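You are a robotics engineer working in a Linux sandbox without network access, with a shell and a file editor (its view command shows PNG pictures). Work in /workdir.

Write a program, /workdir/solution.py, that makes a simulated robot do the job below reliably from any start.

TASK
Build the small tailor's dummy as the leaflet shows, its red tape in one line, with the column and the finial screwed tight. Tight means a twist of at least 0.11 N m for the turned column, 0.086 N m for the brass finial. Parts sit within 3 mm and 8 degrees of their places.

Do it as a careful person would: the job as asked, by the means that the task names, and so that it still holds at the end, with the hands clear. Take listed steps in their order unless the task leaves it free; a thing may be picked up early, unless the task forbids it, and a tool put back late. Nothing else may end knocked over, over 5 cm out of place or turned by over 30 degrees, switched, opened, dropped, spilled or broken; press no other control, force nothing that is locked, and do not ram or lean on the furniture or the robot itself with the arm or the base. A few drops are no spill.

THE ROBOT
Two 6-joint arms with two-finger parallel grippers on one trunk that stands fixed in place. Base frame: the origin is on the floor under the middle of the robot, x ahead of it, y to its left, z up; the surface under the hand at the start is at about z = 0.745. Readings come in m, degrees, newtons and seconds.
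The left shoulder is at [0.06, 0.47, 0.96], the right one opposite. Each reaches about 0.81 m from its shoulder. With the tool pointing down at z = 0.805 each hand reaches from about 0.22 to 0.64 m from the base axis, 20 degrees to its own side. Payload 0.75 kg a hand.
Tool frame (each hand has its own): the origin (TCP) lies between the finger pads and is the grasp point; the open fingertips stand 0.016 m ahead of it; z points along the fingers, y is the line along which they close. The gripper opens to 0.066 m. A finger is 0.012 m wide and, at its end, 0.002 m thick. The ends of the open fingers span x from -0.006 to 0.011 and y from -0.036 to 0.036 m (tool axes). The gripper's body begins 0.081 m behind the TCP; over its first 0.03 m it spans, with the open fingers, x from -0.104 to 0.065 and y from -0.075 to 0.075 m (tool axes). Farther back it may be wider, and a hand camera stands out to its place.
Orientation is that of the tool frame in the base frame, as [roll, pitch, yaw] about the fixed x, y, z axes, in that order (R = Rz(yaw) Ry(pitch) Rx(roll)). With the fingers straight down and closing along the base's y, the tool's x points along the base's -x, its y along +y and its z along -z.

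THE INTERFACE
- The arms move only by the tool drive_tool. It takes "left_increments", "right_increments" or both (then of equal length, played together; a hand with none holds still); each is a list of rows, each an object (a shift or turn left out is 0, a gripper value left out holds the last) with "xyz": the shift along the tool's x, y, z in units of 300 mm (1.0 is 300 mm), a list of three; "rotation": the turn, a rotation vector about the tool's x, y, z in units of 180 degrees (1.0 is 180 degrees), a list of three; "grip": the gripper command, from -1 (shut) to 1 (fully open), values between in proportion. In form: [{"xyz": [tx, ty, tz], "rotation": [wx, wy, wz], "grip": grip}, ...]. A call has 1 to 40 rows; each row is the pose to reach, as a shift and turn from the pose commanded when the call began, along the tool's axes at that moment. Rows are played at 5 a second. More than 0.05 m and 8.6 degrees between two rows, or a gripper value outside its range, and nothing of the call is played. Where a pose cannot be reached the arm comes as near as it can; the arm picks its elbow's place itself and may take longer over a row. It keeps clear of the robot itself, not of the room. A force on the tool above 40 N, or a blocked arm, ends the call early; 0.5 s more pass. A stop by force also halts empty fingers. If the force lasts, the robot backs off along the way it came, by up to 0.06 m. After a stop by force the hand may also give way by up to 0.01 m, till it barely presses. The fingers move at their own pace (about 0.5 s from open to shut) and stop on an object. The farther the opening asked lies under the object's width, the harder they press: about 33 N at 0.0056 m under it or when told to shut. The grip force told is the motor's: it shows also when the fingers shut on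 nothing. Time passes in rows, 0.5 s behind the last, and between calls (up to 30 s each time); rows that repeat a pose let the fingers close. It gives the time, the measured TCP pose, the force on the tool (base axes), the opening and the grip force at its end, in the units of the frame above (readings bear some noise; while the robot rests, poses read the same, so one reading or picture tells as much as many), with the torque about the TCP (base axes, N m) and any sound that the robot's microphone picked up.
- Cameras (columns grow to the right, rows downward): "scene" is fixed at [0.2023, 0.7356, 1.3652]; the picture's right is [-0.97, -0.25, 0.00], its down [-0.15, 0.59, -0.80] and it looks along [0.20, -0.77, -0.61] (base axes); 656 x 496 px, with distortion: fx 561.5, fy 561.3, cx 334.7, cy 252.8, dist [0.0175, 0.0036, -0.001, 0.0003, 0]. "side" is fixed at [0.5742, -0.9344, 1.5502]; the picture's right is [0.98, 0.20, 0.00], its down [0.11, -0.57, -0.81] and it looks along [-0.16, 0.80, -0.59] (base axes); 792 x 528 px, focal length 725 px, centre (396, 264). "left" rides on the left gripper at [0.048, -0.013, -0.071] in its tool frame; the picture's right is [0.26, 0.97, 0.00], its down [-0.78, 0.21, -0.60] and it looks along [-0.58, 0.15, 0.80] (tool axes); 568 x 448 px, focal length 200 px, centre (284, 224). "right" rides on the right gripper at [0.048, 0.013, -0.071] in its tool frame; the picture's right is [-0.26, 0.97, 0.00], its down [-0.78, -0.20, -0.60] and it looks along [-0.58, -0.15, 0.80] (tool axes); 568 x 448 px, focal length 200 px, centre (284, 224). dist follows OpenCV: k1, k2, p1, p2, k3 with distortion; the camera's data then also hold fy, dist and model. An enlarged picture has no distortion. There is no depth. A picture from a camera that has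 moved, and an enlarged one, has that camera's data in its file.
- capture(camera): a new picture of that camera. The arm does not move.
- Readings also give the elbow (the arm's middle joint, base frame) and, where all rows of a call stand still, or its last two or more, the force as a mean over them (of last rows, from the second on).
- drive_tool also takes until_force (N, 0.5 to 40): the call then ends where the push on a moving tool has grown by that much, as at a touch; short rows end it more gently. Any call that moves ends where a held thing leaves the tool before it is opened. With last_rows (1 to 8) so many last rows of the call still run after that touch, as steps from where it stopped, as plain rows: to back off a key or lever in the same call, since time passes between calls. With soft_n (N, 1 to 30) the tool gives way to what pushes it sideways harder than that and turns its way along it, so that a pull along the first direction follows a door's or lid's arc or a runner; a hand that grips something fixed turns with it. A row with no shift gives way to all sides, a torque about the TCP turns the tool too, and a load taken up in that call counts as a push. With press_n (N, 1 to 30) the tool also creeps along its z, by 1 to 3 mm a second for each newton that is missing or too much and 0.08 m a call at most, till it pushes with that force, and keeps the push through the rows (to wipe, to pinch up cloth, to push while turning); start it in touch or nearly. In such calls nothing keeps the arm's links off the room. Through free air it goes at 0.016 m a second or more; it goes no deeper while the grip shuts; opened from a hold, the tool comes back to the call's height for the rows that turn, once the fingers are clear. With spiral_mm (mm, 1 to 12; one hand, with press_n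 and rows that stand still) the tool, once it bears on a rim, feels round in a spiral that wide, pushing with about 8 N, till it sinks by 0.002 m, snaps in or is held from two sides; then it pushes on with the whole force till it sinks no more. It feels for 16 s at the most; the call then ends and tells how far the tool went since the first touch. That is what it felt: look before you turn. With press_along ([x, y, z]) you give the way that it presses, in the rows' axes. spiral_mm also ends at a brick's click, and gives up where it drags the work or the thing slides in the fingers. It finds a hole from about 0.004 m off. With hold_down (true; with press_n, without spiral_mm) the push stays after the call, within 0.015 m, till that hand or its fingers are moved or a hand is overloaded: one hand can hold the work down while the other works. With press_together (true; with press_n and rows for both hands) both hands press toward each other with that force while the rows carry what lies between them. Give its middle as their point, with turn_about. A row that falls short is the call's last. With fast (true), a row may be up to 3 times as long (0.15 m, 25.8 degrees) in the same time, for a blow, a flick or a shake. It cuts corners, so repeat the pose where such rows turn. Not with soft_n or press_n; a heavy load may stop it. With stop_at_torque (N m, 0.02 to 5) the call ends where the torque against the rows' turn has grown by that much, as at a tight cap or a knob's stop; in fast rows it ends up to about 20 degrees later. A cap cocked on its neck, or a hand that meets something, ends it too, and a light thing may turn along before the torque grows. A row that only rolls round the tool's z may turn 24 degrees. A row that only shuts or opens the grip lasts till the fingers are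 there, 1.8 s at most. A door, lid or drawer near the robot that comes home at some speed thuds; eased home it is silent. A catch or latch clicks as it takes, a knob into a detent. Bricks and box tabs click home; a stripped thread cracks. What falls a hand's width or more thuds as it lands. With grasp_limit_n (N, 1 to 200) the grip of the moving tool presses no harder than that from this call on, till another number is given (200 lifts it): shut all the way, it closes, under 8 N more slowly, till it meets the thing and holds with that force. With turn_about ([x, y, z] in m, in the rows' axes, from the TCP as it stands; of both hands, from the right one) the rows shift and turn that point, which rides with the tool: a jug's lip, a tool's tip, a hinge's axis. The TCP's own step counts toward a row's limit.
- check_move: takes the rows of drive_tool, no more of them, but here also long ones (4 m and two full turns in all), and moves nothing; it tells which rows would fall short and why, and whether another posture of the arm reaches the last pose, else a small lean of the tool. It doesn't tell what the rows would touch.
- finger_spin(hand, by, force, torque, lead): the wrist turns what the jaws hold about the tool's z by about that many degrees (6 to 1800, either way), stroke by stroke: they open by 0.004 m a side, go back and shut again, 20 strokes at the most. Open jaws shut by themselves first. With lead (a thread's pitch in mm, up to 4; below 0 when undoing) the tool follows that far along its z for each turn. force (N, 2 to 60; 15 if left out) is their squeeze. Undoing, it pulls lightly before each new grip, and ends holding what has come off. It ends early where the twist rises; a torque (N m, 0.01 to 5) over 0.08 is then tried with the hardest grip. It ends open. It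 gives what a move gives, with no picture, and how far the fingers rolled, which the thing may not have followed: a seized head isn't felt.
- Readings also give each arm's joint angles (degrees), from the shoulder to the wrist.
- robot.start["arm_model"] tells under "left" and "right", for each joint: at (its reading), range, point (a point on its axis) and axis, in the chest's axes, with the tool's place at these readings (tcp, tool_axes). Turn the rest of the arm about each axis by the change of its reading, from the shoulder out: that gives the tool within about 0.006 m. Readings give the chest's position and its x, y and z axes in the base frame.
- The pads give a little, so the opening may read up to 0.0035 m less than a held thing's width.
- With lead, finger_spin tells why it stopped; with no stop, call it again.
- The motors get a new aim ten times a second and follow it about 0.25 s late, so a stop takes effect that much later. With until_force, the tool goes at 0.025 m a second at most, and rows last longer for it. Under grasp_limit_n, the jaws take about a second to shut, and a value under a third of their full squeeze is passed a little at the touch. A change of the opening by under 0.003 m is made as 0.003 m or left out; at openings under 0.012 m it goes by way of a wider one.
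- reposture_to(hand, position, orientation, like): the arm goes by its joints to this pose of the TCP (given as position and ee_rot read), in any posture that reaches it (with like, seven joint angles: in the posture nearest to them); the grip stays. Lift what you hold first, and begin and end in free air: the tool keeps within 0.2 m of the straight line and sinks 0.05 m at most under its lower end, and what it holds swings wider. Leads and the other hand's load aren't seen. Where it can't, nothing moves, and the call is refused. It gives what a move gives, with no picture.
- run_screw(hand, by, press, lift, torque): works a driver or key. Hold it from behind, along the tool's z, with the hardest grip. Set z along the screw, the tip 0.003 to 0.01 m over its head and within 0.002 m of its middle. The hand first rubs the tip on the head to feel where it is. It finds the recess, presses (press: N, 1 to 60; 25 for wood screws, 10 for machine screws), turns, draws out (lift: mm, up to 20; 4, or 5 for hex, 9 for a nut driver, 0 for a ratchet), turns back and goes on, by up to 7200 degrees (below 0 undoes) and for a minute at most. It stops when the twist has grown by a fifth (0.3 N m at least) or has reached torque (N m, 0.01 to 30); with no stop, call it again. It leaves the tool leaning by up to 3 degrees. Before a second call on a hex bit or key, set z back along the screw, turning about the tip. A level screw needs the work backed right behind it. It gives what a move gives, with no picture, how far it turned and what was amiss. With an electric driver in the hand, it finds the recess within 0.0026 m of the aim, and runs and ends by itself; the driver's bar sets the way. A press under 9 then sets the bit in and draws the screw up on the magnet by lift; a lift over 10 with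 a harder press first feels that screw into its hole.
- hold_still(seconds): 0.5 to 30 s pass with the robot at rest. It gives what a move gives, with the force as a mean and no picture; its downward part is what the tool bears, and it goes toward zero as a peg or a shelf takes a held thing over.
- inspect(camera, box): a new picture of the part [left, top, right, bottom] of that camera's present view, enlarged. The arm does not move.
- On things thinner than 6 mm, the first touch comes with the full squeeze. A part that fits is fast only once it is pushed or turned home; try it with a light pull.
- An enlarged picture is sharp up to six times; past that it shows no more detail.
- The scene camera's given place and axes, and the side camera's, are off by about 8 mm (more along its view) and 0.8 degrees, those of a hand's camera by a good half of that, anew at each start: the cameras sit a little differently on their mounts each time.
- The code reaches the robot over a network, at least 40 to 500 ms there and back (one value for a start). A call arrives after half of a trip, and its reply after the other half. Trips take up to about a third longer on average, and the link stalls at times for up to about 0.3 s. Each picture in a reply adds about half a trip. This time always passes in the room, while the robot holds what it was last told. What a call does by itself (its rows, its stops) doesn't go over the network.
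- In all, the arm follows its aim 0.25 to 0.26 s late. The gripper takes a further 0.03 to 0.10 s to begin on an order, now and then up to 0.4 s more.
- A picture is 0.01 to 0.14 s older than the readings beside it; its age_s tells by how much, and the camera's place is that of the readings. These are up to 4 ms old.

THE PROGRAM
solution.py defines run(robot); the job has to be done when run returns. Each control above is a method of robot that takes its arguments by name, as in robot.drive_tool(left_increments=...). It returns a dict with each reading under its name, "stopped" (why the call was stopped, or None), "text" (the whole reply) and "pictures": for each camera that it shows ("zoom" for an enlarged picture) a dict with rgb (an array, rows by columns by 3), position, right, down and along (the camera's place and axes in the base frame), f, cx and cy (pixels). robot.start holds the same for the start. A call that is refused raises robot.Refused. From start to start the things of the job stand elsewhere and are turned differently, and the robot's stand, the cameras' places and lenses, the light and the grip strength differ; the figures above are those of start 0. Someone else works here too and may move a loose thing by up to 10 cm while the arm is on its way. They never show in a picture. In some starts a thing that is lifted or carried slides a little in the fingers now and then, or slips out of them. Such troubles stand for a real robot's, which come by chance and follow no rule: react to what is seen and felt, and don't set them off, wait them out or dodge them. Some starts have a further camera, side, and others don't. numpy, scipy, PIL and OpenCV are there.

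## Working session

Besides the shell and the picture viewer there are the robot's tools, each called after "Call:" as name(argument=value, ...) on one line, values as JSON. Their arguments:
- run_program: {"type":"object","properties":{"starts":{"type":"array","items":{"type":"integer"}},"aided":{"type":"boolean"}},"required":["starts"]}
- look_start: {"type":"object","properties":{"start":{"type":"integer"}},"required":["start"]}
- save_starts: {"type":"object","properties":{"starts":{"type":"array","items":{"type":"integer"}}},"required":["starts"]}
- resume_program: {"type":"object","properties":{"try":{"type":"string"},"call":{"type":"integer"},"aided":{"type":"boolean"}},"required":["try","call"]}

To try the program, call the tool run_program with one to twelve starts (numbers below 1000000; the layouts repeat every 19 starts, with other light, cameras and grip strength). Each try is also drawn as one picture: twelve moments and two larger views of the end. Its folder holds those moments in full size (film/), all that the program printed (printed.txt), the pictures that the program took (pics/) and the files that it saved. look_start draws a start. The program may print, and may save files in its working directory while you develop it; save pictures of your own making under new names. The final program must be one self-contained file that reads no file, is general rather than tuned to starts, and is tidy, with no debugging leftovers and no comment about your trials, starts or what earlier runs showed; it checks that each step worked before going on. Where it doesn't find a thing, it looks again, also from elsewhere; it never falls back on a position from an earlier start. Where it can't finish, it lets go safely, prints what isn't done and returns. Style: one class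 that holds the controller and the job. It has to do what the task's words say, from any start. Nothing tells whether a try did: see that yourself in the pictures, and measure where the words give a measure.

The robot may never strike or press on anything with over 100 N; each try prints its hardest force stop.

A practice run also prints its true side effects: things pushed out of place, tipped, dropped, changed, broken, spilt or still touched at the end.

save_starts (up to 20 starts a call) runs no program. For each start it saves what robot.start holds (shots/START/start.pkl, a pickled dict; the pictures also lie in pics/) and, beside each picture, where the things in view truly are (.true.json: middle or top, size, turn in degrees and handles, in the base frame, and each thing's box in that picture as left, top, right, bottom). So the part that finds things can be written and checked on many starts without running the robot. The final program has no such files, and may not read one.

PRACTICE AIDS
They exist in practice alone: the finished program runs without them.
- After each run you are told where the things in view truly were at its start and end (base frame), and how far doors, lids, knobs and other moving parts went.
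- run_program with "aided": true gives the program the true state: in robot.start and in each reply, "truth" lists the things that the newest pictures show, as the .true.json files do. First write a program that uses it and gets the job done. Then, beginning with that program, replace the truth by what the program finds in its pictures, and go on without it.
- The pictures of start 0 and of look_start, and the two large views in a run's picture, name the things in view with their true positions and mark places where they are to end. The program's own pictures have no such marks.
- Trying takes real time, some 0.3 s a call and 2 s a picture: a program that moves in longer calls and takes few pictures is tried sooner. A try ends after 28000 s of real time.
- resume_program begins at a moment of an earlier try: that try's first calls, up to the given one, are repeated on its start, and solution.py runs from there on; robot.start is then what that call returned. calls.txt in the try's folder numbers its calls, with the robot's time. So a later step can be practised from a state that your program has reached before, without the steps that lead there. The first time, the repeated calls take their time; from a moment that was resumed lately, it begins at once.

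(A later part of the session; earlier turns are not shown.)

```bash
cd /workdir && cat src/c_*.py src/d_*.py
```

```text
# -------------------------------------------------------------------- the robot

BACK_OFF, LIFT = 0.055, 0.03
# How far a part that cannot be grasped is pushed, and how far apart the fingers are for that.
NUDGE, NUDGE_GAP = 0.06, 0.012
TILTS = (0, 15, -15, 30, -30, 42, -42, 54, -54)
FLEX = spread(0.5, 0.1)
TABLE = np.mgrid[0.16:0.8:0.005, -0.53:0.86:0.005, 0:1].reshape(3, -1).T
# Where the hands' cameras are pointed in turn to see the whole table.
SURVEY = [('left', 0.42, 0.18), ('left', 0.55, 0.42), ('left', 0.3, 0.55),
          ('right', 0.36, 0.08), ('right', 0.55, -0.05), ('right', 0.36, -0.3)]
# Where else they are pointed when a part is missing.
OUTSKIRTS = [('left', 0.6, 0.1), ('left', 0.24, 0.2), ('left', 0.3, 0.75), ('left', 0.62, 0.68),
             ('right', 0.6, -0.35), ('right', 0.24, -0.12)]
# How far tightening the finial turns the neck on its tenon.
NECK_PLAY = 3.5 * DEG
# How far the wrist rolls to either side in screwing.
STROKE = 145 * DEG
BUILDER, HELPER = 'left', 'right'


class Trouble(Exception):
    """A step did not work."""


class DummyBuilder:
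    """Knows where everything is, moves the arms and does the job."""

    def __init__(self, robot):
        self.robot, self.reply = robot, robot.start
        pictures = robot.start['pictures']
        self.fixed_cameras = [camera for camera in ('scene', 'side') if camera in pictures]
        self.lens = {camera: picture_lens(p) for camera, p in pictures.items()}
        self.size = {camera: np.array(p['rgb'].shape[1::-1]) for camera, p in pictures.items()}
        self.gains = {camera: white_balance(p) for camera, p in pictures.items()}
        self.cloud = {name: skin(name, 5 * MM)[0] for name in SHAPES}
        self.leaflet = np.mgrid[0.55:0.56, -0.2:0.56:0.01, TABLE_Z:1.02:0.01].reshape(3, -1).T
        self.tape, self.built, self.site, self.taken_from = {}, [], None, None
        self.surveyed, self.last_seen, self.setbacks = False, {}, 0
        self.random = np.random.default_rng(0)

        # Every frame hangs on a parent and has six error states; an arm has nine more.
        frames = [*SIDE, *(camera + ' camera' for camera in pictures), *SHAPES]
        self.slot = {name: np.arange(6 * i, 6 * i + 6) for i, name in enumerate(frames)}
        for i, hand in enumerate(SIDE):
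            self.slot[hand + ' arm'] = 6 * len(frames) + np.arange(9 * i, 9 * i + 9)
        self.state = np.zeros(6 * len(frames) + 18)
        self.covariance = np.zeros((len(self.state),) * 2)
        self.parent, self.offset = {}, {}
        self.joints, self.command, self.extra_lag = {}, {}, {}
        for hand in SIDE:
            self.attach(hand, None, self.tool_reading(hand), FLEX)
            self.loosen(hand + ' arm', np.append(np.array([1.2, 0.6, 0.6, 2.5, 2.5, 2.5]) * DEG,
                                                 [4.5 * MM] * 3))
            self.attach(hand + ' camera', hand,
                        inverse(self.offset[hand]) @ picture_pose(pictures[hand]),
                        spread((4, 4, 7), 0.45))
            self.joints[hand] = solve_arm(hand, self.offset[hand])
            self.command[hand] = None
            self.extra_lag[hand] = np.zeros((2, 6))
        for camera in self.fixed_cameras:
            self.attach(camera + ' camera', None, picture_pose(pictures[camera]),
                        spread((7, 7, 12), 0.7))

    # ---- the filter

    def attach(self, name, parent, offset, deviations):
        """Starts a frame's estimate afresh, at an offset from its parent."""
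        slot = self.slot[name]
        self.parent[name], self.offset[name] = parent, offset
        self.state[slot] = self.covariance[slot] = self.covariance[:, slot] = 0
        self.loosen(name, deviations)

    def hand_over(self, name, parent, deviations):
        self.attach(name, parent, inverse(self.pose(parent)) @ self.pose(name), deviations)

    def loosen(self, name, deviations):
        self.covariance[self.slot[name], self.slot[name]] += deviations ** 2

    def redefine(self, name, change):
        """Moves a frame within its body and keeps what is known about it."""
        slot, axes = self.slot[name], np.kron(np.eye(2), change[:3, :3].T)
        self.offset[name] = self.offset[name] @ from_vector(self.state[slot]) @ change
        self.state[slot] = 0
        self.covariance[slot] = axes @ self.covariance[slot]
        self.covariance[:, slot] = self.covariance[:, slot] @ axes.T

    def forget(self, name):
        """Gives up a part's place, and those of the parts that were built on it."""
        lost = self.built[self.built.index(name):] if name in self.built else []
        self.built = [part for part in self.built if part not in lost]
        self.last_seen[name] = self.pose(name)[:2, 3]
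        for part in [part for part in self.parts() if {name, *lost} & set(self.chain(part))]:
            del self.parent[part]

    def chain(self, name):
        return [] if name is None else [name, *self.chain(self.parent[name])]

    def parts(self):
        return [name for name in SHAPES if name in self.parent]

    def pose(self, name, state=None):
        """The best estimate of a frame in the base frame."""
        if name is None:
            return np.eye(4)
        state = self.state if state is None else state
        pose = self.offset[name] @ from_vector(state[self.slot[name]])
        if name not in SIDE:
            return self.pose(self.parent[name], state) @ pose
        errors, joints = state[self.slot[name + ' arm']], self.joints[name]
        return (shift(*errors[6:]) @ forward(name, joints + errors[:6])
                @ inverse(forward(name, joints)) @ pose)

    def relative(self, observer, name, state=None):
        """A frame's pose from another frame, and how it changes with the states."""
        state = self.state if state is None else state
        frames = set(self.chain(observer)) ^ set(self.chain(name))
        frames |= {hand + ' arm' for hand in frames & set(SIDE)}
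        pose = inverse(self.pose(observer, state)) @ self.pose(name, state)
        jacobian = np.zeros((6, len(state)))
        for index in itertools.chain(*(self.slot[key] for key in frames)):
            nudged = state.copy()
            nudged[index] += 1e-4
            change = inverse(self.pose(observer, nudged) @ pose) @ self.pose(name, nudged)
            jacobian[:, index] = np.append(change[:3, 3], change[[2, 0, 1], [1, 2, 0]]) * 1e4
        return pose, jacobian

    def doubt(self, observer, name):
        """The standard deviations of a frame's pose as seen from another."""
        jacobian = self.relative(observer, name)[1]
        return np.sqrt(np.diag(jacobian @ self.covariance @ jacobian.T))

    def fuse(self, observer, name, fit, floor):
        """Takes in a fitted outline, trusting it no further than the floor's covariance."""
        limit = np.linalg.inv(floor)
        damping = limit @ np.linalg.inv(fit.curvature + limit)
        curvature, slope = damping @ fit.curvature, damping @ fit.slope
        change = np.zeros_like(self.state)
        for _ in range(2):
            pose, jacobian = self.relative(observer, name, self.state + change)
            cross = self.covariance @ jacobian.T
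            gain = cross @ np.linalg.inv(np.eye(6) + curvature @ jacobian @ cross)
            change = -gain @ (curvature @ (between(fit.pose, pose) - jacobian @ change) + slope)
        self.state += change
        self.covariance -= gain @ curvature @ cross.T
        self.covariance = (self.covariance + self.covariance.T) / 2

    def tool_reading(self, hand):
        turn = Rotation.from_euler('xyz', self.reply[hand + '_ee_rot'], degrees=True)
        return frame(turn.as_matrix(), self.reply[hand + '_position'])

    def tool_moved(self, hand, reading):
        """Takes a new reading of a tool; what was known of the arm's flex fades with the way."""
        way, slot = between(self.offset[hand], reading), self.slot[hand]
        kept = math.exp(-np.linalg.norm(way[:3]) / 0.25 - np.linalg.norm(way[3:]) / 0.8)
        self.state[slot] *= kept
        self.covariance[slot] *= kept
        self.covariance[:, slot] *= kept
        self.loosen(hand, FLEX * math.sqrt(1 - kept ** 2))
        self.offset[hand], self.joints[hand] = reading, solve_arm(hand, reading)

    def call(self, control, **arguments):
        """Uses a control that moves or waits, and takes in its readings."""
        try:
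            self.reply = getattr(self.robot, control)(**arguments)
        except self.robot.Refused as refusal:
            raise Trouble(f'{control} was refused: {refusal}') from refusal
        for hand in SIDE:
            self.tool_moved(hand, self.tool_reading(hand))
        return self.reply

    def gap(self, hand):
        return self.reply[hand + '_finger_gap']

    def touches(self, hand):
        """Whether a tool meets more force than the joints' friction accounts for."""
        return np.linalg.norm(self.reply[hand + '_ft_force']) > 12

    # ---- looking

    def view(self, camera, box=None):
        """A new picture, whole or of a box, with its colours evened out."""
        box = (0, 0, *self.size[camera]) if box is None else box
        picture = self.robot.inspect(camera=camera, box=[int(v) for v in box])['pictures']['zoom']
        if camera in SIDE:
            self.tool_moved(camera, picture_pose(picture) @ inverse(self.offset[camera + ' camera']))
        image = cv2.GaussianBlur(picture['rgb'].astype(np.float32), (0, 0), 0.7) * self.gains[camera]
        return SimpleNamespace(camera=camera, eye=camera + ' camera', image=image,
                               lens=picture_lens(picture), odds=None)

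    def close_up(self, camera, points, margin):
        """An enlarged picture of points with a margin round them, or None if out of sight."""
        local, size = apply(inverse(self.pose(camera + ' camera')), points), self.size[camera]
        pixels = project(self.lens[camera], local)
        seen = (local[:, 2] > 0.02) & np.all((pixels > 0) & (pixels < size), 1)
        if seen.mean() < 0.4:
            return None
        low, high = pixels[seen].min(0), pixels[seen].max(0)
        scale = self.lens[camera][0] / local[seen, 2].mean()
        room = (high - low) * 1.5 + 2 * margin * scale
        span = size * min(max(*room / size, 1 / 6, scale * MM / 6), 1)
        corner = np.clip((low + high - span) / 2, 0, size - span)
        return self.view(camera, (*corner, *(corner + span)))

    def hider(self, eye, name=None):
        """A function that tells which points, in a camera's frame, the robot or other parts hide."""
        camera = self.pose(eye)
        others = {other: inverse(self.pose(other)) @ camera for other in self.parts() if other != name}
        arms = [self.true_arm(hand, self.joints[hand], self.gap(hand)) for hand in SIDE]

        def hidden(points):
            mask = behind_deck(apply(camera, points), camera[:3, 3])
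            for _, centres, radii in arms:
                mask |= behind_balls(apply(camera, points), camera[:3, 3], centres, 0.8 * radii)
            for other, pose in others.items():
                mask |= hidden_by(other, apply(pose, points), pose[:3, 3])
            return mask
        return hidden

    def in_sight(self, camera, name):
        """The share of a part that a camera should see."""
        eye = camera + ' camera'
        points = apply(inverse(self.pose(eye)) @ self.pose(name), self.cloud[name][::3])
        pixels = project(self.lens[camera], points)
        shown = np.all((pixels > 0) & (pixels < self.size[camera]), 1)
        return np.mean(shown & ~self.hider(eye, name)(points))

    def outline_function(self, view, name):
        """Gives for a pose in the camera's frame the edges that should be in sight."""
        if name in SIDE:
            return lambda pose: finger_outline(self.gap(name))
        hidden = self.hider(view.eye, name)
        alike = {other: inverse(self.pose(other)) @ self.pose(view.eye) for other in self.parts()
                 if other != name and SHAPES[name].taped and SHAPES[other].taped}

        def outline_at(pose):
            eye = inverse(pose)[:3, 3]
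            outline = part_outline(name, eye, max(7 * np.linalg.norm(eye) / view.lens[0], MM))
            points = apply(pose, outline[:, :3])
            unseen = hidden(points) | (outline[:, 9] == RED) & (not self.tape_known(name))
            for other, camera in alike.items():
                local = apply(camera, points)
                in_front = hidden_by(other, local, 2 * local - camera[:3, 3])
                unseen |= contains(other, local, -1.5 * MM) | in_front & (outline[:, 10] == UNLIKE)
            return outline[~unseen]
        return outline_at

    def fit(self, view, name, within=None):
        """Fits a part, or a hand's fingers, near where it is expected; None if it isn't there."""
        expected, jacobian = self.relative(view.eye, name)
        centre = np.zeros(3) if name in SIDE else middle(name)
        ray = apply(expected, centre)
        distance, along = np.linalg.norm(ray), unit(ray) @ expected[:3, :3]
        pivot = np.eye(6)
        pivot[:3, 3:] = np.cross(centre, np.eye(3)).T
        floor = np.diag(spread(0.12 + 0.25 * distance / view.lens[0] / MM, 0.8) ** 2)
        floor[:3, :3] += np.outer(along, along) * (0.015 * distance) ** 2
        floor = pivot @ floor @ pivot.T
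        covariance = jacobian @ self.covariance @ jacobian.T
        across = np.eye(3) - np.outer(along, along)
        sideways = math.sqrt(np.linalg.eigvalsh(across @ covariance[:3, :3] @ across)[-1])
        reach = min((within or 3.5 * sideways) * view.lens[0] / ray[2] + 2, 150)
        depths = (0, -0.005, 0.005, -0.01, 0.01, -0.015, 0.015) if name in SIDE else (0,)
        outline_at = self.outline_function(view, name)
        fits = [fit_outline(view, outline_at, shift(z=depth) @ expected, covariance + floor, reach)
                for depth in depths]
        fit = max(filter(None, fits), key=lambda fit: fit.count, default=None)
        if fit is not None:
            miss = between(expected, fit.pose)
            fit.surprise, fit.floor = miss @ np.linalg.solve(covariance + floor, miss), floor
        return fit

    def measure(self, view, name, within=None, count=22, share=0.55):
        fit = self.fit(view, name, within)
        if fit is None or fit.count < count or fit.share < share or fit.surprise > 30:
            return False
        self.fuse(view.eye, name, fit, fit.floor)
        if name in self.tape:
            self.read_tape(view, name, fit.pose)
        return True

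    def tape_known(self, name):
        if name not in self.tape:
            return True
        votes = self.tape[name]
        aside = abs(wrap(np.linspace(0, 2 * math.pi, len(votes), endpoint=False))) > 20 * DEG
        return votes[0] > votes[aside].max() + 3

    def read_tape(self, view, name, pose):
        """Adds what a picture shows of a part's tape, and turns its frame to agree."""
        known, votes = self.tape_known(name), self.tape[name]
        turns = np.linspace(0, 2 * math.pi, len(votes), endpoint=False)
        votes += tape_votes(view, name, pose, turns, self.hider(view.eye, name))
        nearness = np.exp(-(wrap(turns - turns[:, None]) / 0.15) ** 2)
        best = np.argmax(nearness @ votes)
        if votes[best] < votes[0] + 0.5 or known and nearness[0, best] > 0.01:
            return
        centre = shift(y=SHAPES[name].rings[1:-1, 3].mean())
        self.redefine(name, centre @ frame(rot_z(turns[best])) @ inverse(centre))
        self.loosen(name, spread((0.5, 1, 0), (0, 0, 4)))
        self.tape[name] = np.roll(votes, -best)

    def look(self, name, cameras):
        """Measures a part with each of these cameras; gives those that saw it."""
        saw = []
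        for camera in [camera for camera in cameras if self.in_sight(camera, name) > 0.15]:
            margin = 3 * self.doubt(camera + ' camera', name)[:3].max() + 3 * MM
            view = self.close_up(camera, apply(self.pose(name), self.cloud[name]), margin)
            if view is not None and self.measure(view, name):
                saw.append(camera)
        return saw

    def gauge_camera(self, hand):
        """Looks at a hand's fingers as long as it is unclear where its camera sits."""
        if self.doubt(hand + ' camera', hand)[:3].max() > 0.9 * MM:
            size = self.size[hand]
            self.measure(self.view(hand, (*size / 4, *size * 3 / 4)), hand, share=0.75)

    # ---- moving

    def joints_for(self, hand, tool):
        """The joint readings at which the tool truly has this pose."""
        errors = self.state[self.slot[hand + ' arm']]
        flex = from_vector(self.state[self.slot[hand]])
        return solve_arm(hand, shift(*-errors[6:]) @ tool @ inverse(flex)) - errors[:6]

    def true_arm(self, hand, joints, gap):
        errors = self.state[self.slot[hand + ' arm']]
        tool, centres, radii = arm_spheres(hand, joints + errors[:6], gap)
        return shift(*errors[6:]) @ tool, centres + errors[6:], radii

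    def lag(self, hand, joints, direction):
        back, forth = self.extra_lag[hand]
        return (joint_lag(hand, joints, direction)
                + (back * (1 - direction) + forth * (1 + direction)) / 2)

    def reposture(self, hand, joints):
        """Goes to a posture close by, by the joints; that also makes the command known again."""
        joints = joints - self.lag(hand, joints, 0)
        command = forward(hand, joints)
        angles = Rotation.from_matrix(command[:3, :3]).as_euler('xyz', degrees=True)
        try:
            self.call('reposture_to', hand=hand, position=command[:3, 3].tolist(),
                      orientation=angles.tolist(), like=np.insert(joints / DEG, 2, 0).tolist())
            self.command[hand] = command
        except Trouble:
            if self.command[hand] is None:
                raise

    def play(self, hand, commands, **options):
        """Drives through commanded poses; gives the reason if that was stopped."""
        way = between(self.command[hand], commands[0])
        count = math.ceil(max(np.linalg.norm(way[:3]) / 0.035, np.linalg.norm(way[3:]) / 0.145))
        commands = [self.command[hand] @ from_vector(way * i / count) for i in range(1, count)] + commands
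        while commands:
            rows = []
            for command in commands[:40]:
                way = between(self.command[hand], command) / np.repeat([0.3, math.pi], 3)
                if np.linalg.norm(way[:3]) > 1 or np.linalg.norm(way[3:]) > 0.9:
                    break
                rows.append({'xyz': way[:3].tolist(), 'rotation': way[3:].tolist()})
            reply = self.call('drive_tool', **{hand + '_increments': rows}, **options)
            stopped = reply['stopped'] or ('out of reach' in reply['text'] and 'out of reach')
            self.command[hand], commands = commands[len(rows) - 1], commands[len(rows):]
            if stopped:
                self.command[hand] = forward(hand, self.joints[hand] - self.lag(hand, self.joints[hand], 0))
                return stopped
        return None

    def follow(self, hand, path, speed, **options):
        """Moves along joint values, smoothly and with sag and friction allowed for."""
        start = self.joints[hand]
        path = np.array([start, *path])
        path = np.concatenate([np.linspace(a, b, 8, endpoint=False) for a, b in zip(path, path[1:])]
                              + [path[-1:]])
        tools = [forward(hand, joints) for joints in path]
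        ways = np.array([between(a, b) for a, b in zip(tools, tools[1:])])
        times = np.cumsum([0, *np.maximum(np.linalg.norm(ways[:, :3], axis=1) / speed,
                                          np.linalg.norm(ways[:, 3:], axis=1) / min(5 * speed, 0.55))])
        count = math.ceil(times[-1] * 5) + 2
        pace = np.minimum(np.minimum(np.arange(count), np.arange(count)[::-1]) + 1, 3)
        moments = np.cumsum(pace) / pace.sum() * times[-1]
        commands, anchor, direction = [], start.copy(), np.zeros(6)
        for joints in np.column_stack([np.interp(moments, times, column) for column in path.T]):
            moving = abs(joints - anchor) > 0.04 * DEG
            direction[moving], anchor[moving] = np.sign(joints - anchor)[moving], joints[moving]
            commands.append(forward(hand, joints - self.lag(hand, joints, direction)))
        stopped = self.play(hand, commands, **options)
        return stopped, direction

    def move_joints(self, hand, path, speed):
        """Follows a path through free air and learns from where the joints come to rest."""
        stopped, direction = self.follow(hand, path, speed)
        if stopped:
            raise Trouble(f'the {hand} arm was stopped: {stopped}')
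        miss = np.clip(self.joints[hand] - path[-1], -DEG, DEG) * (not self.touches(hand))
        for j in np.nonzero(direction)[0]:
            self.extra_lag[hand][int(direction[j] > 0), j] += 0.6 * miss[j]

    def straight_path(self, hand, tool):
        start = self.pose(hand)
        way = between(start, tool)
        count = math.ceil(np.linalg.norm(way[:3]) / 0.015 + np.linalg.norm(way[3:]) / 0.1 + 0.01)
        path = [self.joints_for(hand, start @ from_vector(way * (i + 1) / count)) for i in range(count)]
        if abs(np.diff([self.joints[hand], *path], axis=0)).max() > 1.5:
            raise Trouble(f'the {hand} wrist would have to flip over')
        return path

    def move(self, hand, tool, speed=0.06):
        self.move_joints(hand, self.straight_path(hand, tool), speed)

    def creep(self, hand, *tools, speed=0.012):
        """Moves through poses that something may keep the tool from reaching."""
        path = self.straight_path(hand, tools[0]) + [self.joints_for(hand, tool) for tool in tools[1:]]
        stopped, _ = self.follow(hand, path, speed)
        if stopped:
            raise Trouble(f'the {hand} arm was stopped: {stopped}')

    def settle(self, hand, tool, tolerance=0.7 * MM):
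        """Brings the tool to a pose that is close by, as exactly as it goes without pushing."""
        for _ in range(6):
            if np.linalg.norm((self.pose(hand) - tool)[:3, 3] * [1, 1, 0.7]) < tolerance:
                return
            self.move(hand, tool, 0.03)
            if self.touches(hand):
                self.creep(hand, self.pose(hand))
                return

    def grip(self, hand, gap, force=200):
        rows = [{'grip': float(np.clip(2 * gap / FULL_GAP - 1, -1, 1))}] * 3
        self.call('drive_tool', **{hand + '_increments': rows}, grasp_limit_n=force)
```

```bash
cd /workdir && cat src/e_*.py src/f_*.py
```

```text
    # ---- keeping clear

    def carrier(self, name):
        """The hand that a part moves with, if any."""
        root = self.chain(name)[-1]
        return root if root in SIDE else None

    def surroundings(self, hand, ignore=(), extra=()):
        """What a hand has to keep clear of, and the points of what it carries."""
        clouds, load = [self.leaflet, *extra], [np.zeros((0, 3))]
        for name in self.parts():
            points = apply(self.pose(name), self.cloud[name])
            if name in ignore:
                continue
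            if self.carrier(name) == hand:
                load.append(apply(inverse(self.pose(hand)), points[::4]))
            else:
                clouds.append(points)
        other = OTHER[hand]
        return SimpleNamespace(tree=cKDTree(np.vstack(clouds)), load=np.vstack(load),
                               other=self.true_arm(other, self.joints[other], self.gap(other))[1:])

    def clearance(self, hand, joints, gap, around, other_arm=True):
        """The least distance of an arm and its load from the things around."""
        tool, centres, radii = self.true_arm(hand, joints, gap)
        body = radii > 0.02
        least = (centres[body, 2] - radii[body]).min() - TABLE_Z
        least = min(least, (robot_distance(hand, centres) - radii)[:-ARM_BALLS].min())
        centres = np.vstack([centres, apply(tool, around.load)])
        radii = np.append(radii, np.zeros(len(around.load)))
        room = around.tree.query(centres, distance_upper_bound=0.1)[0] - radii
        least = min(least, (room - 0.006 * (radii > 0.02)).min())
        if other_arm:
            apart = np.linalg.norm(centres[:, None] - around.other[0], axis=2)
            least = min(least, (apart - radii[:, None] - around.other[1]).min() - 0.015)
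        return least

    def raised(self, hand, joints, height, radius):
        """The posture lifted to a height, and drawn in to a radius or as far as reach demands."""
        tool = forward(hand, joints)
        tool[2, 3] = max(tool[2, 3], height)
        outward = unit(np.append(tool[:2, 3] - SHOULDER[hand][:2], 0))
        tool[:3, 3] -= outward * max(outward @ (tool[:3, 3] - SHOULDER[hand]) - radius, 0)
        for _ in range(30):
            raised = solve_arm(hand, tool)
            if abs(raised - joints)[3] > math.pi / 2:
                raised[3:] = joints[3:]
            if in_range(raised):
                return raised
            tool[:3, 3] -= outward * 0.01
        return None

    def route(self, hand, goal):
        """A low but clear path to a posture, or None."""
        around, gap, start = self.surroundings(hand), self.gap(hand), self.joints[hand]
        ends = [self.clearance(hand, joints, gap, around) for joints in (start, goal)]
        floor = min(forward(hand, joints)[2, 3] for joints in (start, goal)) - 5 * MM

        def clear(a, b):
            for joints in np.linspace(a, b, int(abs(b - a)[:5].max() / 0.04 + abs(b - a)[5] / 0.2) + 2):
                need = min(margin, *(end - 2 * MM + 0.03 * abs(joints - posture).max()
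                                   for end, posture in zip(ends, (start, goal))))
                if self.clearance(hand, joints, gap, around) < need or forward(hand, joints)[2, 3] < floor:
                    return False
            return True

        heights = np.roll(np.arange(0.81, 1.21, 0.03), 0 if len(around.load) else -2)
        for margin, radius, height in itertools.product((0.02, 0.008), (1, 0.36, 0.26), heights):
            path = [self.raised(hand, joints, height, radius) for joints in (start, goal)] + [goal]
            if all(joints is not None for joints in path) and all(map(clear, [start, *path], path)):
                return path
        return None

    def travel(self, hand, goal):
        """Goes to a posture by a clear path."""
        if not in_range(goal):
            raise Trouble(f'the {hand} arm cannot reach where it should')
        start = self.joints[hand].copy()
        if abs(start[4]) < WRIST_BEND / 2:
            start[3:] = goal[3], math.copysign(WRIST_BEND, goal[4]), start[5] + start[3] - goal[3]
        self.reposture(hand, start)
        path = self.route(hand, goal)
        if path is None:
            raise Trouble(f'no clear way for the {hand} arm')
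        self.move_joints(hand, path, 0.14)

    def go(self, hand, tool):
        self.travel(hand, self.joints_for(hand, tool))

    def park(self, hand):
        goal = solve_arm(hand, frame(DOWN, SHOULDER[hand] + [0.27, 0.02 * SIDE[hand], 0.02]))
        if abs(goal - self.joints[hand]).max() > 0.1:
            self.travel(hand, goal)

    def watch(self, hand, points, distance=0.22, slope=36 * DEG, way=None):
        """Points a hand's camera at some points, if possible along a heading; tells if it could."""
        points, around = np.array(points), self.surroundings(hand)
        target = points.mean(0)
        turns = np.linspace(-1.6, 1.6, 9) if way is None else np.linspace(-0.8, 0.8, 5)
        way = heading(target - SHOULDER[hand]) if way is None else way
        options = itertools.product(turns, (0, 0.25, 0.5), (0, 0.25, -0.2, -0.4), (0.15, 0.55, 0.9))
        for turn, farther, steeper, aside in sorted(options, key=lambda o: np.abs(o) @ [1, 1.5, 2, 0.6]):
            sight = rot_z(way + turn) @ rot_y(slope + steeper)
            eye = target - sight[:, 0] * distance * (1 + farther)
            axes = sight @ rot_y(-math.pi / 2) @ DOWN @ rot_x(0.14 * SIDE[hand]) @ rot_y(aside)
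            tool = frame(axes, eye - axes @ self.offset[hand + ' camera'][:3, 3])
            joints = self.joints_for(hand, tool)
            if (in_range(joints) and apply(tool, [0, 0, -WRIST_TO_TCP])[0] > 0
                    and not behind_balls(points, eye, *around.other).any()
                    and self.clearance(hand, joints, FULL_GAP, around) > 0.03
                    and self.route(hand, joints) is not None):
                self.travel(hand, joints)
                self.grip(hand, FULL_GAP)
                return True
        return False

    # ---- finding the parts

    def missing(self):
        return [name for name in SHAPES if name not in self.parent]

    def loose_parts(self):
        return [name for name in self.parts() if name not in self.built and not self.carrier(name)]

    def open_ground(self):
        """The places where a missing part may be; one that has fallen may lie on the foot."""
        places = TABLE.copy()
        for name in [name for name in self.parts() if self.parent[name] is None]:
            centre, radius = apply(self.pose(name), middle(name)), SHAPES[name].rings[:, 2].max()
            apart = np.linalg.norm(places[:, :2] - centre[:2], axis=1)
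            if name == 'foot' and self.surveyed:
                places[:, 2] = np.interp(apart, [0.017, radius, radius + 0.01], [0.022, 0.01, 0])
                radius = 0.02
            places = places[apart > radius + 5 * MM]
        return places

    def find(self, view, name, angles):
        """Searches a whole picture for a part, on the ground or on the dummy."""
        candidates = []
        if self.built and name == ORDER[len(self.built)]:
            candidates = [[self.seat(name) @ shift(z=height)] for height in (0, self.headroom(name))]
        candidates += sightings(view, self.pose(view.eye), name, angles,
                                self.open_ground(), self.hider(view.eye))
        for poses in candidates:
            points = np.vstack([apply(pose, self.cloud[name]) for pose in poses])
            close = self.close_up(view.camera, points, 8 * MM)
            if close is not None and self.recognise(close, name, poses):
                self.look(name, [camera for camera in self.fixed_cameras if camera != view.camera])
                return

    def recognise(self, view, name, poses):
        """Takes a part into the filter if a close look shows it near one of some poses."""
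        def match(pose):
            raised = pose[2, 3] > laid(name, pose[:3, :3])[2, 3] + 3 * MM
            self.attach(name, None, pose, spread(4, 8) if raised else on_table(pose, 25, 8))
            fit = self.fit(view, name, 6 * MM) if self.in_sight(view.camera, name) > 0.7 else None
            return 0 if fit is None else fit.count * fit.share

        oval = SHAPES[name].tenon is not None
        if SHAPES[name].taped:
            self.tape[name] = np.zeros(2 if oval else 72)
        if oval:
            poses = poses + [pose @ frame(rot_z(math.pi)) for pose in poses]
        if match(max(poses, key=match)) and self.measure(view, name, 6 * MM, count=28, share=0.65):
            return True
        del self.parent[name]
        return False

    def search(self, cameras):
        """Looks for the missing parts; at first the column lies and the others stand."""
        for camera in cameras:
            view = self.view(camera) if self.missing() else None
            for name in sorted(self.missing(), key=extent, reverse=True):
                usual = FALLEN[name] if name == 'column' else [0]
                self.find(view, name, [0, *FALLEN[name]] if self.surveyed else usual)

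    def survey(self):
        """Gauges the hands and their cameras, and finds the parts and the leaflet."""
        stands = np.array([frame(rot_z(turn), (x, y, TABLE_Z)) for x, y, turn in itertools.product(
            np.arange(0.5, 0.72, 0.005), np.arange(-0.1, 0.45, 0.01), np.arange(-0.3, 0.31, 0.04))])
        votes = np.zeros(len(stands))
        for hand in SIDE:
            self.reposture(hand, self.joints[hand])
            for gap in (0.02, FULL_GAP):
                self.grip(hand, gap)
                self.gauge_camera(hand)
        self.search(self.fixed_cameras)
        for hand, x, y in SURVEY:
            self.park(OTHER[hand])
            self.watch(hand, [(x, y, TABLE_Z)], 0.32, 60 * DEG)
            self.gauge_camera(hand)
            nearest = sorted(self.parts(), key=lambda name: math.dist(self.pose(name)[:2, 3], (x, y)))
            for name in nearest[:4]:
                self.look(name, [hand])
            self.search([hand, *self.fixed_cameras])
            for camera in (hand, 'scene'):
                view = self.view(camera)
                votes += leaflet_votes(view, self.pose(view.eye), stands)
        self.leaflet, self.surveyed = apply(stands[np.argmax(votes)], BOARD), True

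    def keep_track(self):
        """Checks that the loose parts are where they were, and finds those that are not."""
        view = self.view('scene')
        for name in self.loose_parts():
            if (self.in_sight('scene', name) > 0.9
                    and likeness(view, self.pose(view.eye), name, self.pose(name), np.zeros((1, 3))) < 0.2
                    and not self.look(name, self.fixed_cameras)):
                self.forget(name)
        self.search([*self.fixed_cameras, *SIDE])

    def hunt(self, name):
        """Looks for a missing part where it last was, on the dummy, and all over the table."""
        stops = []
        if name in self.last_seen:
            stops += [(hand, (*self.last_seen[name], TABLE_Z)) for hand in SIDE]
        if self.built and name == ORDER[len(self.built)]:
            stops += [(hand, apply(self.seat(name), middle(name))) for hand in SIDE]
        stops += [(hand, (x, y, TABLE_Z)) for hand, x, y in SURVEY + OUTSKIRTS]
        for (distance, slope), (hand, point) in itertools.product([(0.3, 60), (0.24, 42)], stops):
            if name in self.parts():
                return
            self.park(OTHER[hand])
            way = heading(point - SHOULDER[hand]) + self.random.uniform(-0.8, 0.8)
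            if self.watch(hand, [point], distance, slope * DEG, way):
                self.search([hand, *self.fixed_cameras])
        if name in self.missing():
            raise Trouble(f'the {name} is nowhere to be seen')

    def look_for_tape(self, name):
        """Looks at a part from more sides until it is clear where its tape is."""
        start = heading(self.pose(name)[:, 1])
        turns = (0, 2.1, -2.1, 1, -1, math.pi) if SHAPES[name].tenon is None else (0, math.pi)
        for turn, hand in itertools.product(turns, SIDE):
            if self.tape_known(name):
                return
            self.park(OTHER[hand])
            if self.watch(hand, [apply(self.pose(name), middle(name))], 0.2, way=start + turn):
                self.look(name, [hand, *self.fixed_cameras])

    # ---- planning

    def whim(self, count=None):
        """Noise for the planner's ratings, so that what has gone wrong is tried another way."""
        return self.random.normal(0, 0.15 * min(self.setbacks, 4), count)

    def ease(self, hand, tool, gap, around):
        """How well a hand can go straight in to a pose: None if not at all, else up to 1."""
        postures = []
        for pose in (tool, tool @ shift(z=-BACK_OFF), shift(z=LIFT) @ tool):
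            postures.append(self.joints_for(hand, pose))
            if not in_range(postures[-1]):
                return None
        postures = np.array(postures)
        room = min(self.clearance(hand, joints, gap, around, other_arm=False) for joints in postures)
        slack = np.minimum(postures - JOINT_RANGE[0], JOINT_RANGE[1] - postures).min()
        bend = abs(postures[:, 4]).min() - WRIST_BEND
        if room < 3 * MM or min(slack, bend) < 0.03 or np.ptp(postures, axis=0).max() > 0.6:
            return None
        return min(room / 0.02, slack / 0.25, bend / 0.2, 1) - 0.08 * abs(postures[0, [3, 5]]).sum()

    def good_grasps(self, name, around, hands=SIDE, tilts=TILTS):
        """The grasps of a part that these hands can make, the best first."""
        pose, good = self.pose(name), []
        for hand in hands:
            for grasp in grasps(name, pose, tilts):
                ease = self.ease(hand, pose @ grasp.tool, grasp.opening, around)
                if ease is not None:
                    crosswise = grasp.width > (HOLDS[name][2] if upright(pose) else 20) * MM + MM
                    grasp.hand = hand
                    grasp.rating = ease - abs(grasp.tilt) / 50 - 0.3 * crosswise + self.whim()
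                    good.append(grasp)
        return sorted(good, key=lambda grasp: -grasp.rating)

    def seat(self, name):
        """Where a part belongs; the dummy faces the robot, one shoulder toward the helping arm."""
        if name == 'foot':
            return frame(position=[*self.site, TABLE_Z])
        base, height = SEATS[name]
        below = self.pose(base) if base in self.built else self.seat(base)
        yaw = heading(below[:, 0] if SHAPES[base].taped else SHOULDER[HELPER] - below[:3, 3])
        return frame(rot_z(yaw), apply(below, [0, 0, height * MM]))

    def in_its_turn(self, name):
        """The surroundings as they will be when a part's turn has come."""
        before = ORDER[:ORDER.index(name)]
        dummy = [apply(self.seat(part), self.cloud[part]) for part in before]
        return self.surroundings(BUILDER, ignore=[*before, name], extra=dummy)

    @staticmethod
    def set_downs(hand, tool, pose, place):
        """A held part's pose on the table, moved to a place and turned in ways that suit a hand."""
        pose = shift(z=place[2] - TABLE_Z) @ pose
        axes = (pose @ tool)[:3, :3]
        pointing = axes[:, 2] if axes[2, 2] > -0.98 else -axes[:, 0]
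        outward = heading(place - SHOULDER[hand]) - heading(pointing if pose[2, 2] > 0.7 else -pose[:, 2])
        return [frame(rot_z(outward + turn), [*place[:2], 0]) @ pose
                for turn in (0, 0.45, -0.45, 0.9, -0.9, 1.5, -1.5, 2.2, -2.2)]

    def plan_fit(self, name):
        """A grasp with which a hand can take a part to its seat, and its turn there; or None."""
        if not upright(self.pose(name)) or not self.tape_known(name):
            return None
        around, seat, plans = self.in_its_turn(name), self.seat(name), []
        choice = ([BUILDER], [0]) if name in THREADS else (SIDE, TILTS[:-2])
        for grasp in self.good_grasps(name, around, *choice):
            if plans and grasp.rating < max(plan[0] for plan in plans) - 1:
                break
            turns = self.set_downs(grasp.hand, grasp.tool, shift(z=TABLE_Z), seat[:3, 3])
            for pose in [seat] if SHAPES[name].taped else turns:
                ease = self.ease(grasp.hand, pose @ grasp.tool, grasp.opening, around)
                if ease is not None:
                    stroke = self.joints_for(grasp.hand, pose @ grasp.tool)[5] * (name in THREADS)
                    plans.append((grasp.rating + ease + 0.25 * stroke, grasp, inverse(seat) @ pose))
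        return max(plans, key=lambda plan: plan[0])[1:] if plans else None

    def lane_distance(self, points, site):
        """How far points are from the foot on its way to a site."""
        start = self.pose('foot')[:2, 3]
        lane = np.linspace(start, site, 30)
        return cKDTree(lane).query(points[:, :2])[0] - SHAPES['foot'].radius

    def in_the_lane(self, site):
        return [name for name in self.loose_parts() if name != 'foot' and self.lane_distance(
            apply(self.pose(name), self.cloud[name][::3]), site).min() < 0.012]

    def free_spots(self, name, radius):
        """Places on the table with room for a part, the roomiest and handiest first."""
        spots = np.mgrid[0.27:0.54:0.02, -0.3:0.61:0.02, TABLE_Z:1].reshape(3, -1).T
        around = self.surroundings(BUILDER, ignore=[name]).tree.data
        room = cKDTree(around[around[:, 2] < TABLE_Z + 0.11, :2]).query(spots[:, :2])[0]
        room = np.minimum(room, self.lane_distance(spots, self.site)) - radius
        reach = np.linalg.norm((spots - SHOULDER[BUILDER])[:, :2], axis=1)
        cost = (np.maximum(abs(reach - 0.41) - 0.09, 0) + 2 * np.maximum(0.04 - room, 0)
                + 0.15 * np.linalg.norm(spots - self.pose(name)[:3, 3], axis=1)
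                + 0.03 * self.whim(len(spots)))
        chosen = []
        for i in np.argsort(cost):
            if room[i] > 0.016 and reach[i] > 0.27 and all(math.dist(spots[i], s) > 0.025 for s in chosen):
                chosen.append(spots[i])
        return chosen

    def is_easy(self, hand, pose, grasp, around):
        return (self.ease(hand, pose @ grasp.tool, grasp.opening, around) or 0) > 0.1

    def plan_relay(self, name):
        """A grasp and a place that make a part handy, or are a step toward that; or None."""
        def standing(tool):
            return laid(name, np.eye(3))

        def tipped(tool):
            return laid(name, swung(np.eye(3), tool, safe_lean(name)))

        def on_its_side(tool):
            if upside_down(pose):
                return laid(name, swung(pose[:3, :3], tool, 90 * DEG))
            hinge = unit(np.cross(pose[:3, 2], [0, 0, 1])) * (lean(pose) - 90 * DEG)
            return laid(name, Rotation.from_rotvec(hinge).as_matrix() @ pose[:3, :3])

        def as_it_is(tool):
            return laid(name, pose[:3, :3])

        def handy(spot):
            return any(self.is_easy(BUILDER, shift(*spot), grasp, later)
                       for grasp in grasps(name, shift(*spot), [0]))

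        def nearer(spot):
            builder = SHOULDER[BUILDER][:2]
            return math.dist(spot[:2], builder) < math.dist(pose[:2, 3], builder) - 0.05

        def can_be_stood_up(place):
            return any(self.is_easy(hand, place, grasp, around) for grasp in raisers for hand in SIDE)

        def any_will_do(_):
            return True

        pose, options = self.pose(name), {}
        around, later = self.surroundings(BUILDER, ignore=[name]), self.in_its_turn(name)
        for grasp in self.good_grasps(name, around):
            options.setdefault((grasp.hand, *np.round(grasp.tool[2, :3], 1)), grasp)
        raisers = [grasp for grasp in grasps(name, pose, TILTS)
                   if grasp.tool[2, 2] < -0.15 and clears_table(tipped(grasp.tool) @ grasp.tool)]
        aims = [(standing, spot_test, any_will_do) for spot_test in (handy, nearer, any_will_do)]
        if lean(pose) > 112 * DEG:
            aims = [(on_its_side, any_will_do, any_will_do), (as_it_is, nearer, any_will_do)]
        elif not upright(pose):
            aims += [(tipped, any_will_do, any_will_do), (as_it_is, any_will_do, can_be_stood_up),
                     (as_it_is, nearer, any_will_do)]
        for attitude, spot_test, place_test in aims:
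            holds = [grasp for grasp in options.values() if clears_table(attitude(grasp.tool) @ grasp.tool)]
            spots = self.free_spots(name, SHAPES[name].radius if attitude is standing else extent(name))
            for spot in filter(spot_test, spots if holds else []):
                for grasp in holds:
                    for place in self.set_downs(grasp.hand, grasp.tool, attitude(grasp.tool), spot):
                        if self.is_easy(grasp.hand, place, grasp, around) and place_test(place):
                            return grasp, place
        return None

    def plan_nudge(self, name):
        """A hand, its pose behind a part, and a way to push that toward open ground; or None."""
        centre = apply(self.pose(name), middle(name))
        offsets = apply(self.pose(name), self.cloud[name]) - centre
        around, others = self.surroundings(BUILDER), self.surroundings(BUILDER, ignore=[name])
        goal = [*self.free_spots(name, 0.05), *self.free_spots(name, 0), (0.4, 0.2, 0)][0]
        for along in sorted(circle(16), key=lambda along: along @ unit(centre - goal) + self.whim())[:10]:
            ahead = centre + offsets + along * np.array([0.02, 0.04, NUDGE])[:, None, None]
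            if others.tree.query(ahead)[0].min() < 3 * MM or ahead[..., 0].min() < DECK_EDGE[0]:
                continue
            for behind, tilt, yaw, hand in itertools.product((0.015, 0.035), TILTS, range(8), SIDE):
                tip = centre + along * ((offsets @ along).min() - behind)
                axes = rot_z(heading(along) + yaw * math.pi / 4) @ rot_y(tilt * DEG) @ DOWN
                tool = frame(axes, [*tip[:2], TABLE_Z + 0.006]) @ shift(z=-TIP)
                way = along * (behind + NUDGE)
                if self.ease(hand, tool, NUDGE_GAP, around) is not None and self.can_sweep(
                        hand, tool, way, NUDGE_GAP, others):
                    return hand, tool, way
        return None

    def can_sweep(self, hand, tool, way, gap, around):
        """Whether a hand can carry a pose along a level way."""
        tools = [shift(*way * part) @ tool for part in np.linspace(0, 1, 5)]
        return (np.ptp([self.joints_for(hand, tool) for tool in tools], axis=0).max() < 1.2
                and all(self.ease(hand, tool, gap, around) is not None for tool in tools))

    @staticmethod
    def suits(site, margin):
        """Whether the builder reaches over a dummy at this site, and the helper up to it."""
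        return (site[0] > 0.25 + margin and math.dist(site, SHOULDER[BUILDER][:2]) < 0.47 - margin
                and math.dist(site, SHOULDER[HELPER][:2]) < 0.765 - margin)

    def choose_site(self):
        here = self.pose('foot')[:2, 3]
        if self.suits(here, 0):
            return here
        sites = [site for site in np.mgrid[0.2:0.5:0.01, 0:0.3:0.01].reshape(2, -1).T if self.suits(site, 0.02)]
        return min(sites, key=lambda site: math.dist(site, here) + 0.15 * len(self.in_the_lane(site)))

    def plan_slide(self):
        """A grasp of the foot's stud and how far it can slide the foot toward its site; or None."""
        pose, around = self.pose('foot'), self.surroundings(BUILDER, ignore=['foot'])
        along = np.append(unit(self.site - pose[:2, 3]), 0)

        def rating(grasp):
            """The jaws should close along the way, and the arm's soft first joint bear little."""
            lever = np.cross(pose[:3, 3] - SHOULDER[grasp.hand], along)[2]
            return grasp.rating + 0.6 * abs(along @ (pose @ grasp.tool)[:3, 1]) - 2.5 * abs(lever)

        choice = sorted(self.good_grasps('foot', around), key=rating, reverse=True)
        for share, grasp in itertools.product((1, 0.6, 0.3), choice):
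            way = np.append(self.site - pose[:2, 3], 0) * share
            if self.can_sweep(grasp.hand, pose @ grasp.tool, way, grasp.opening, around):
                return grasp, way
        return None
```

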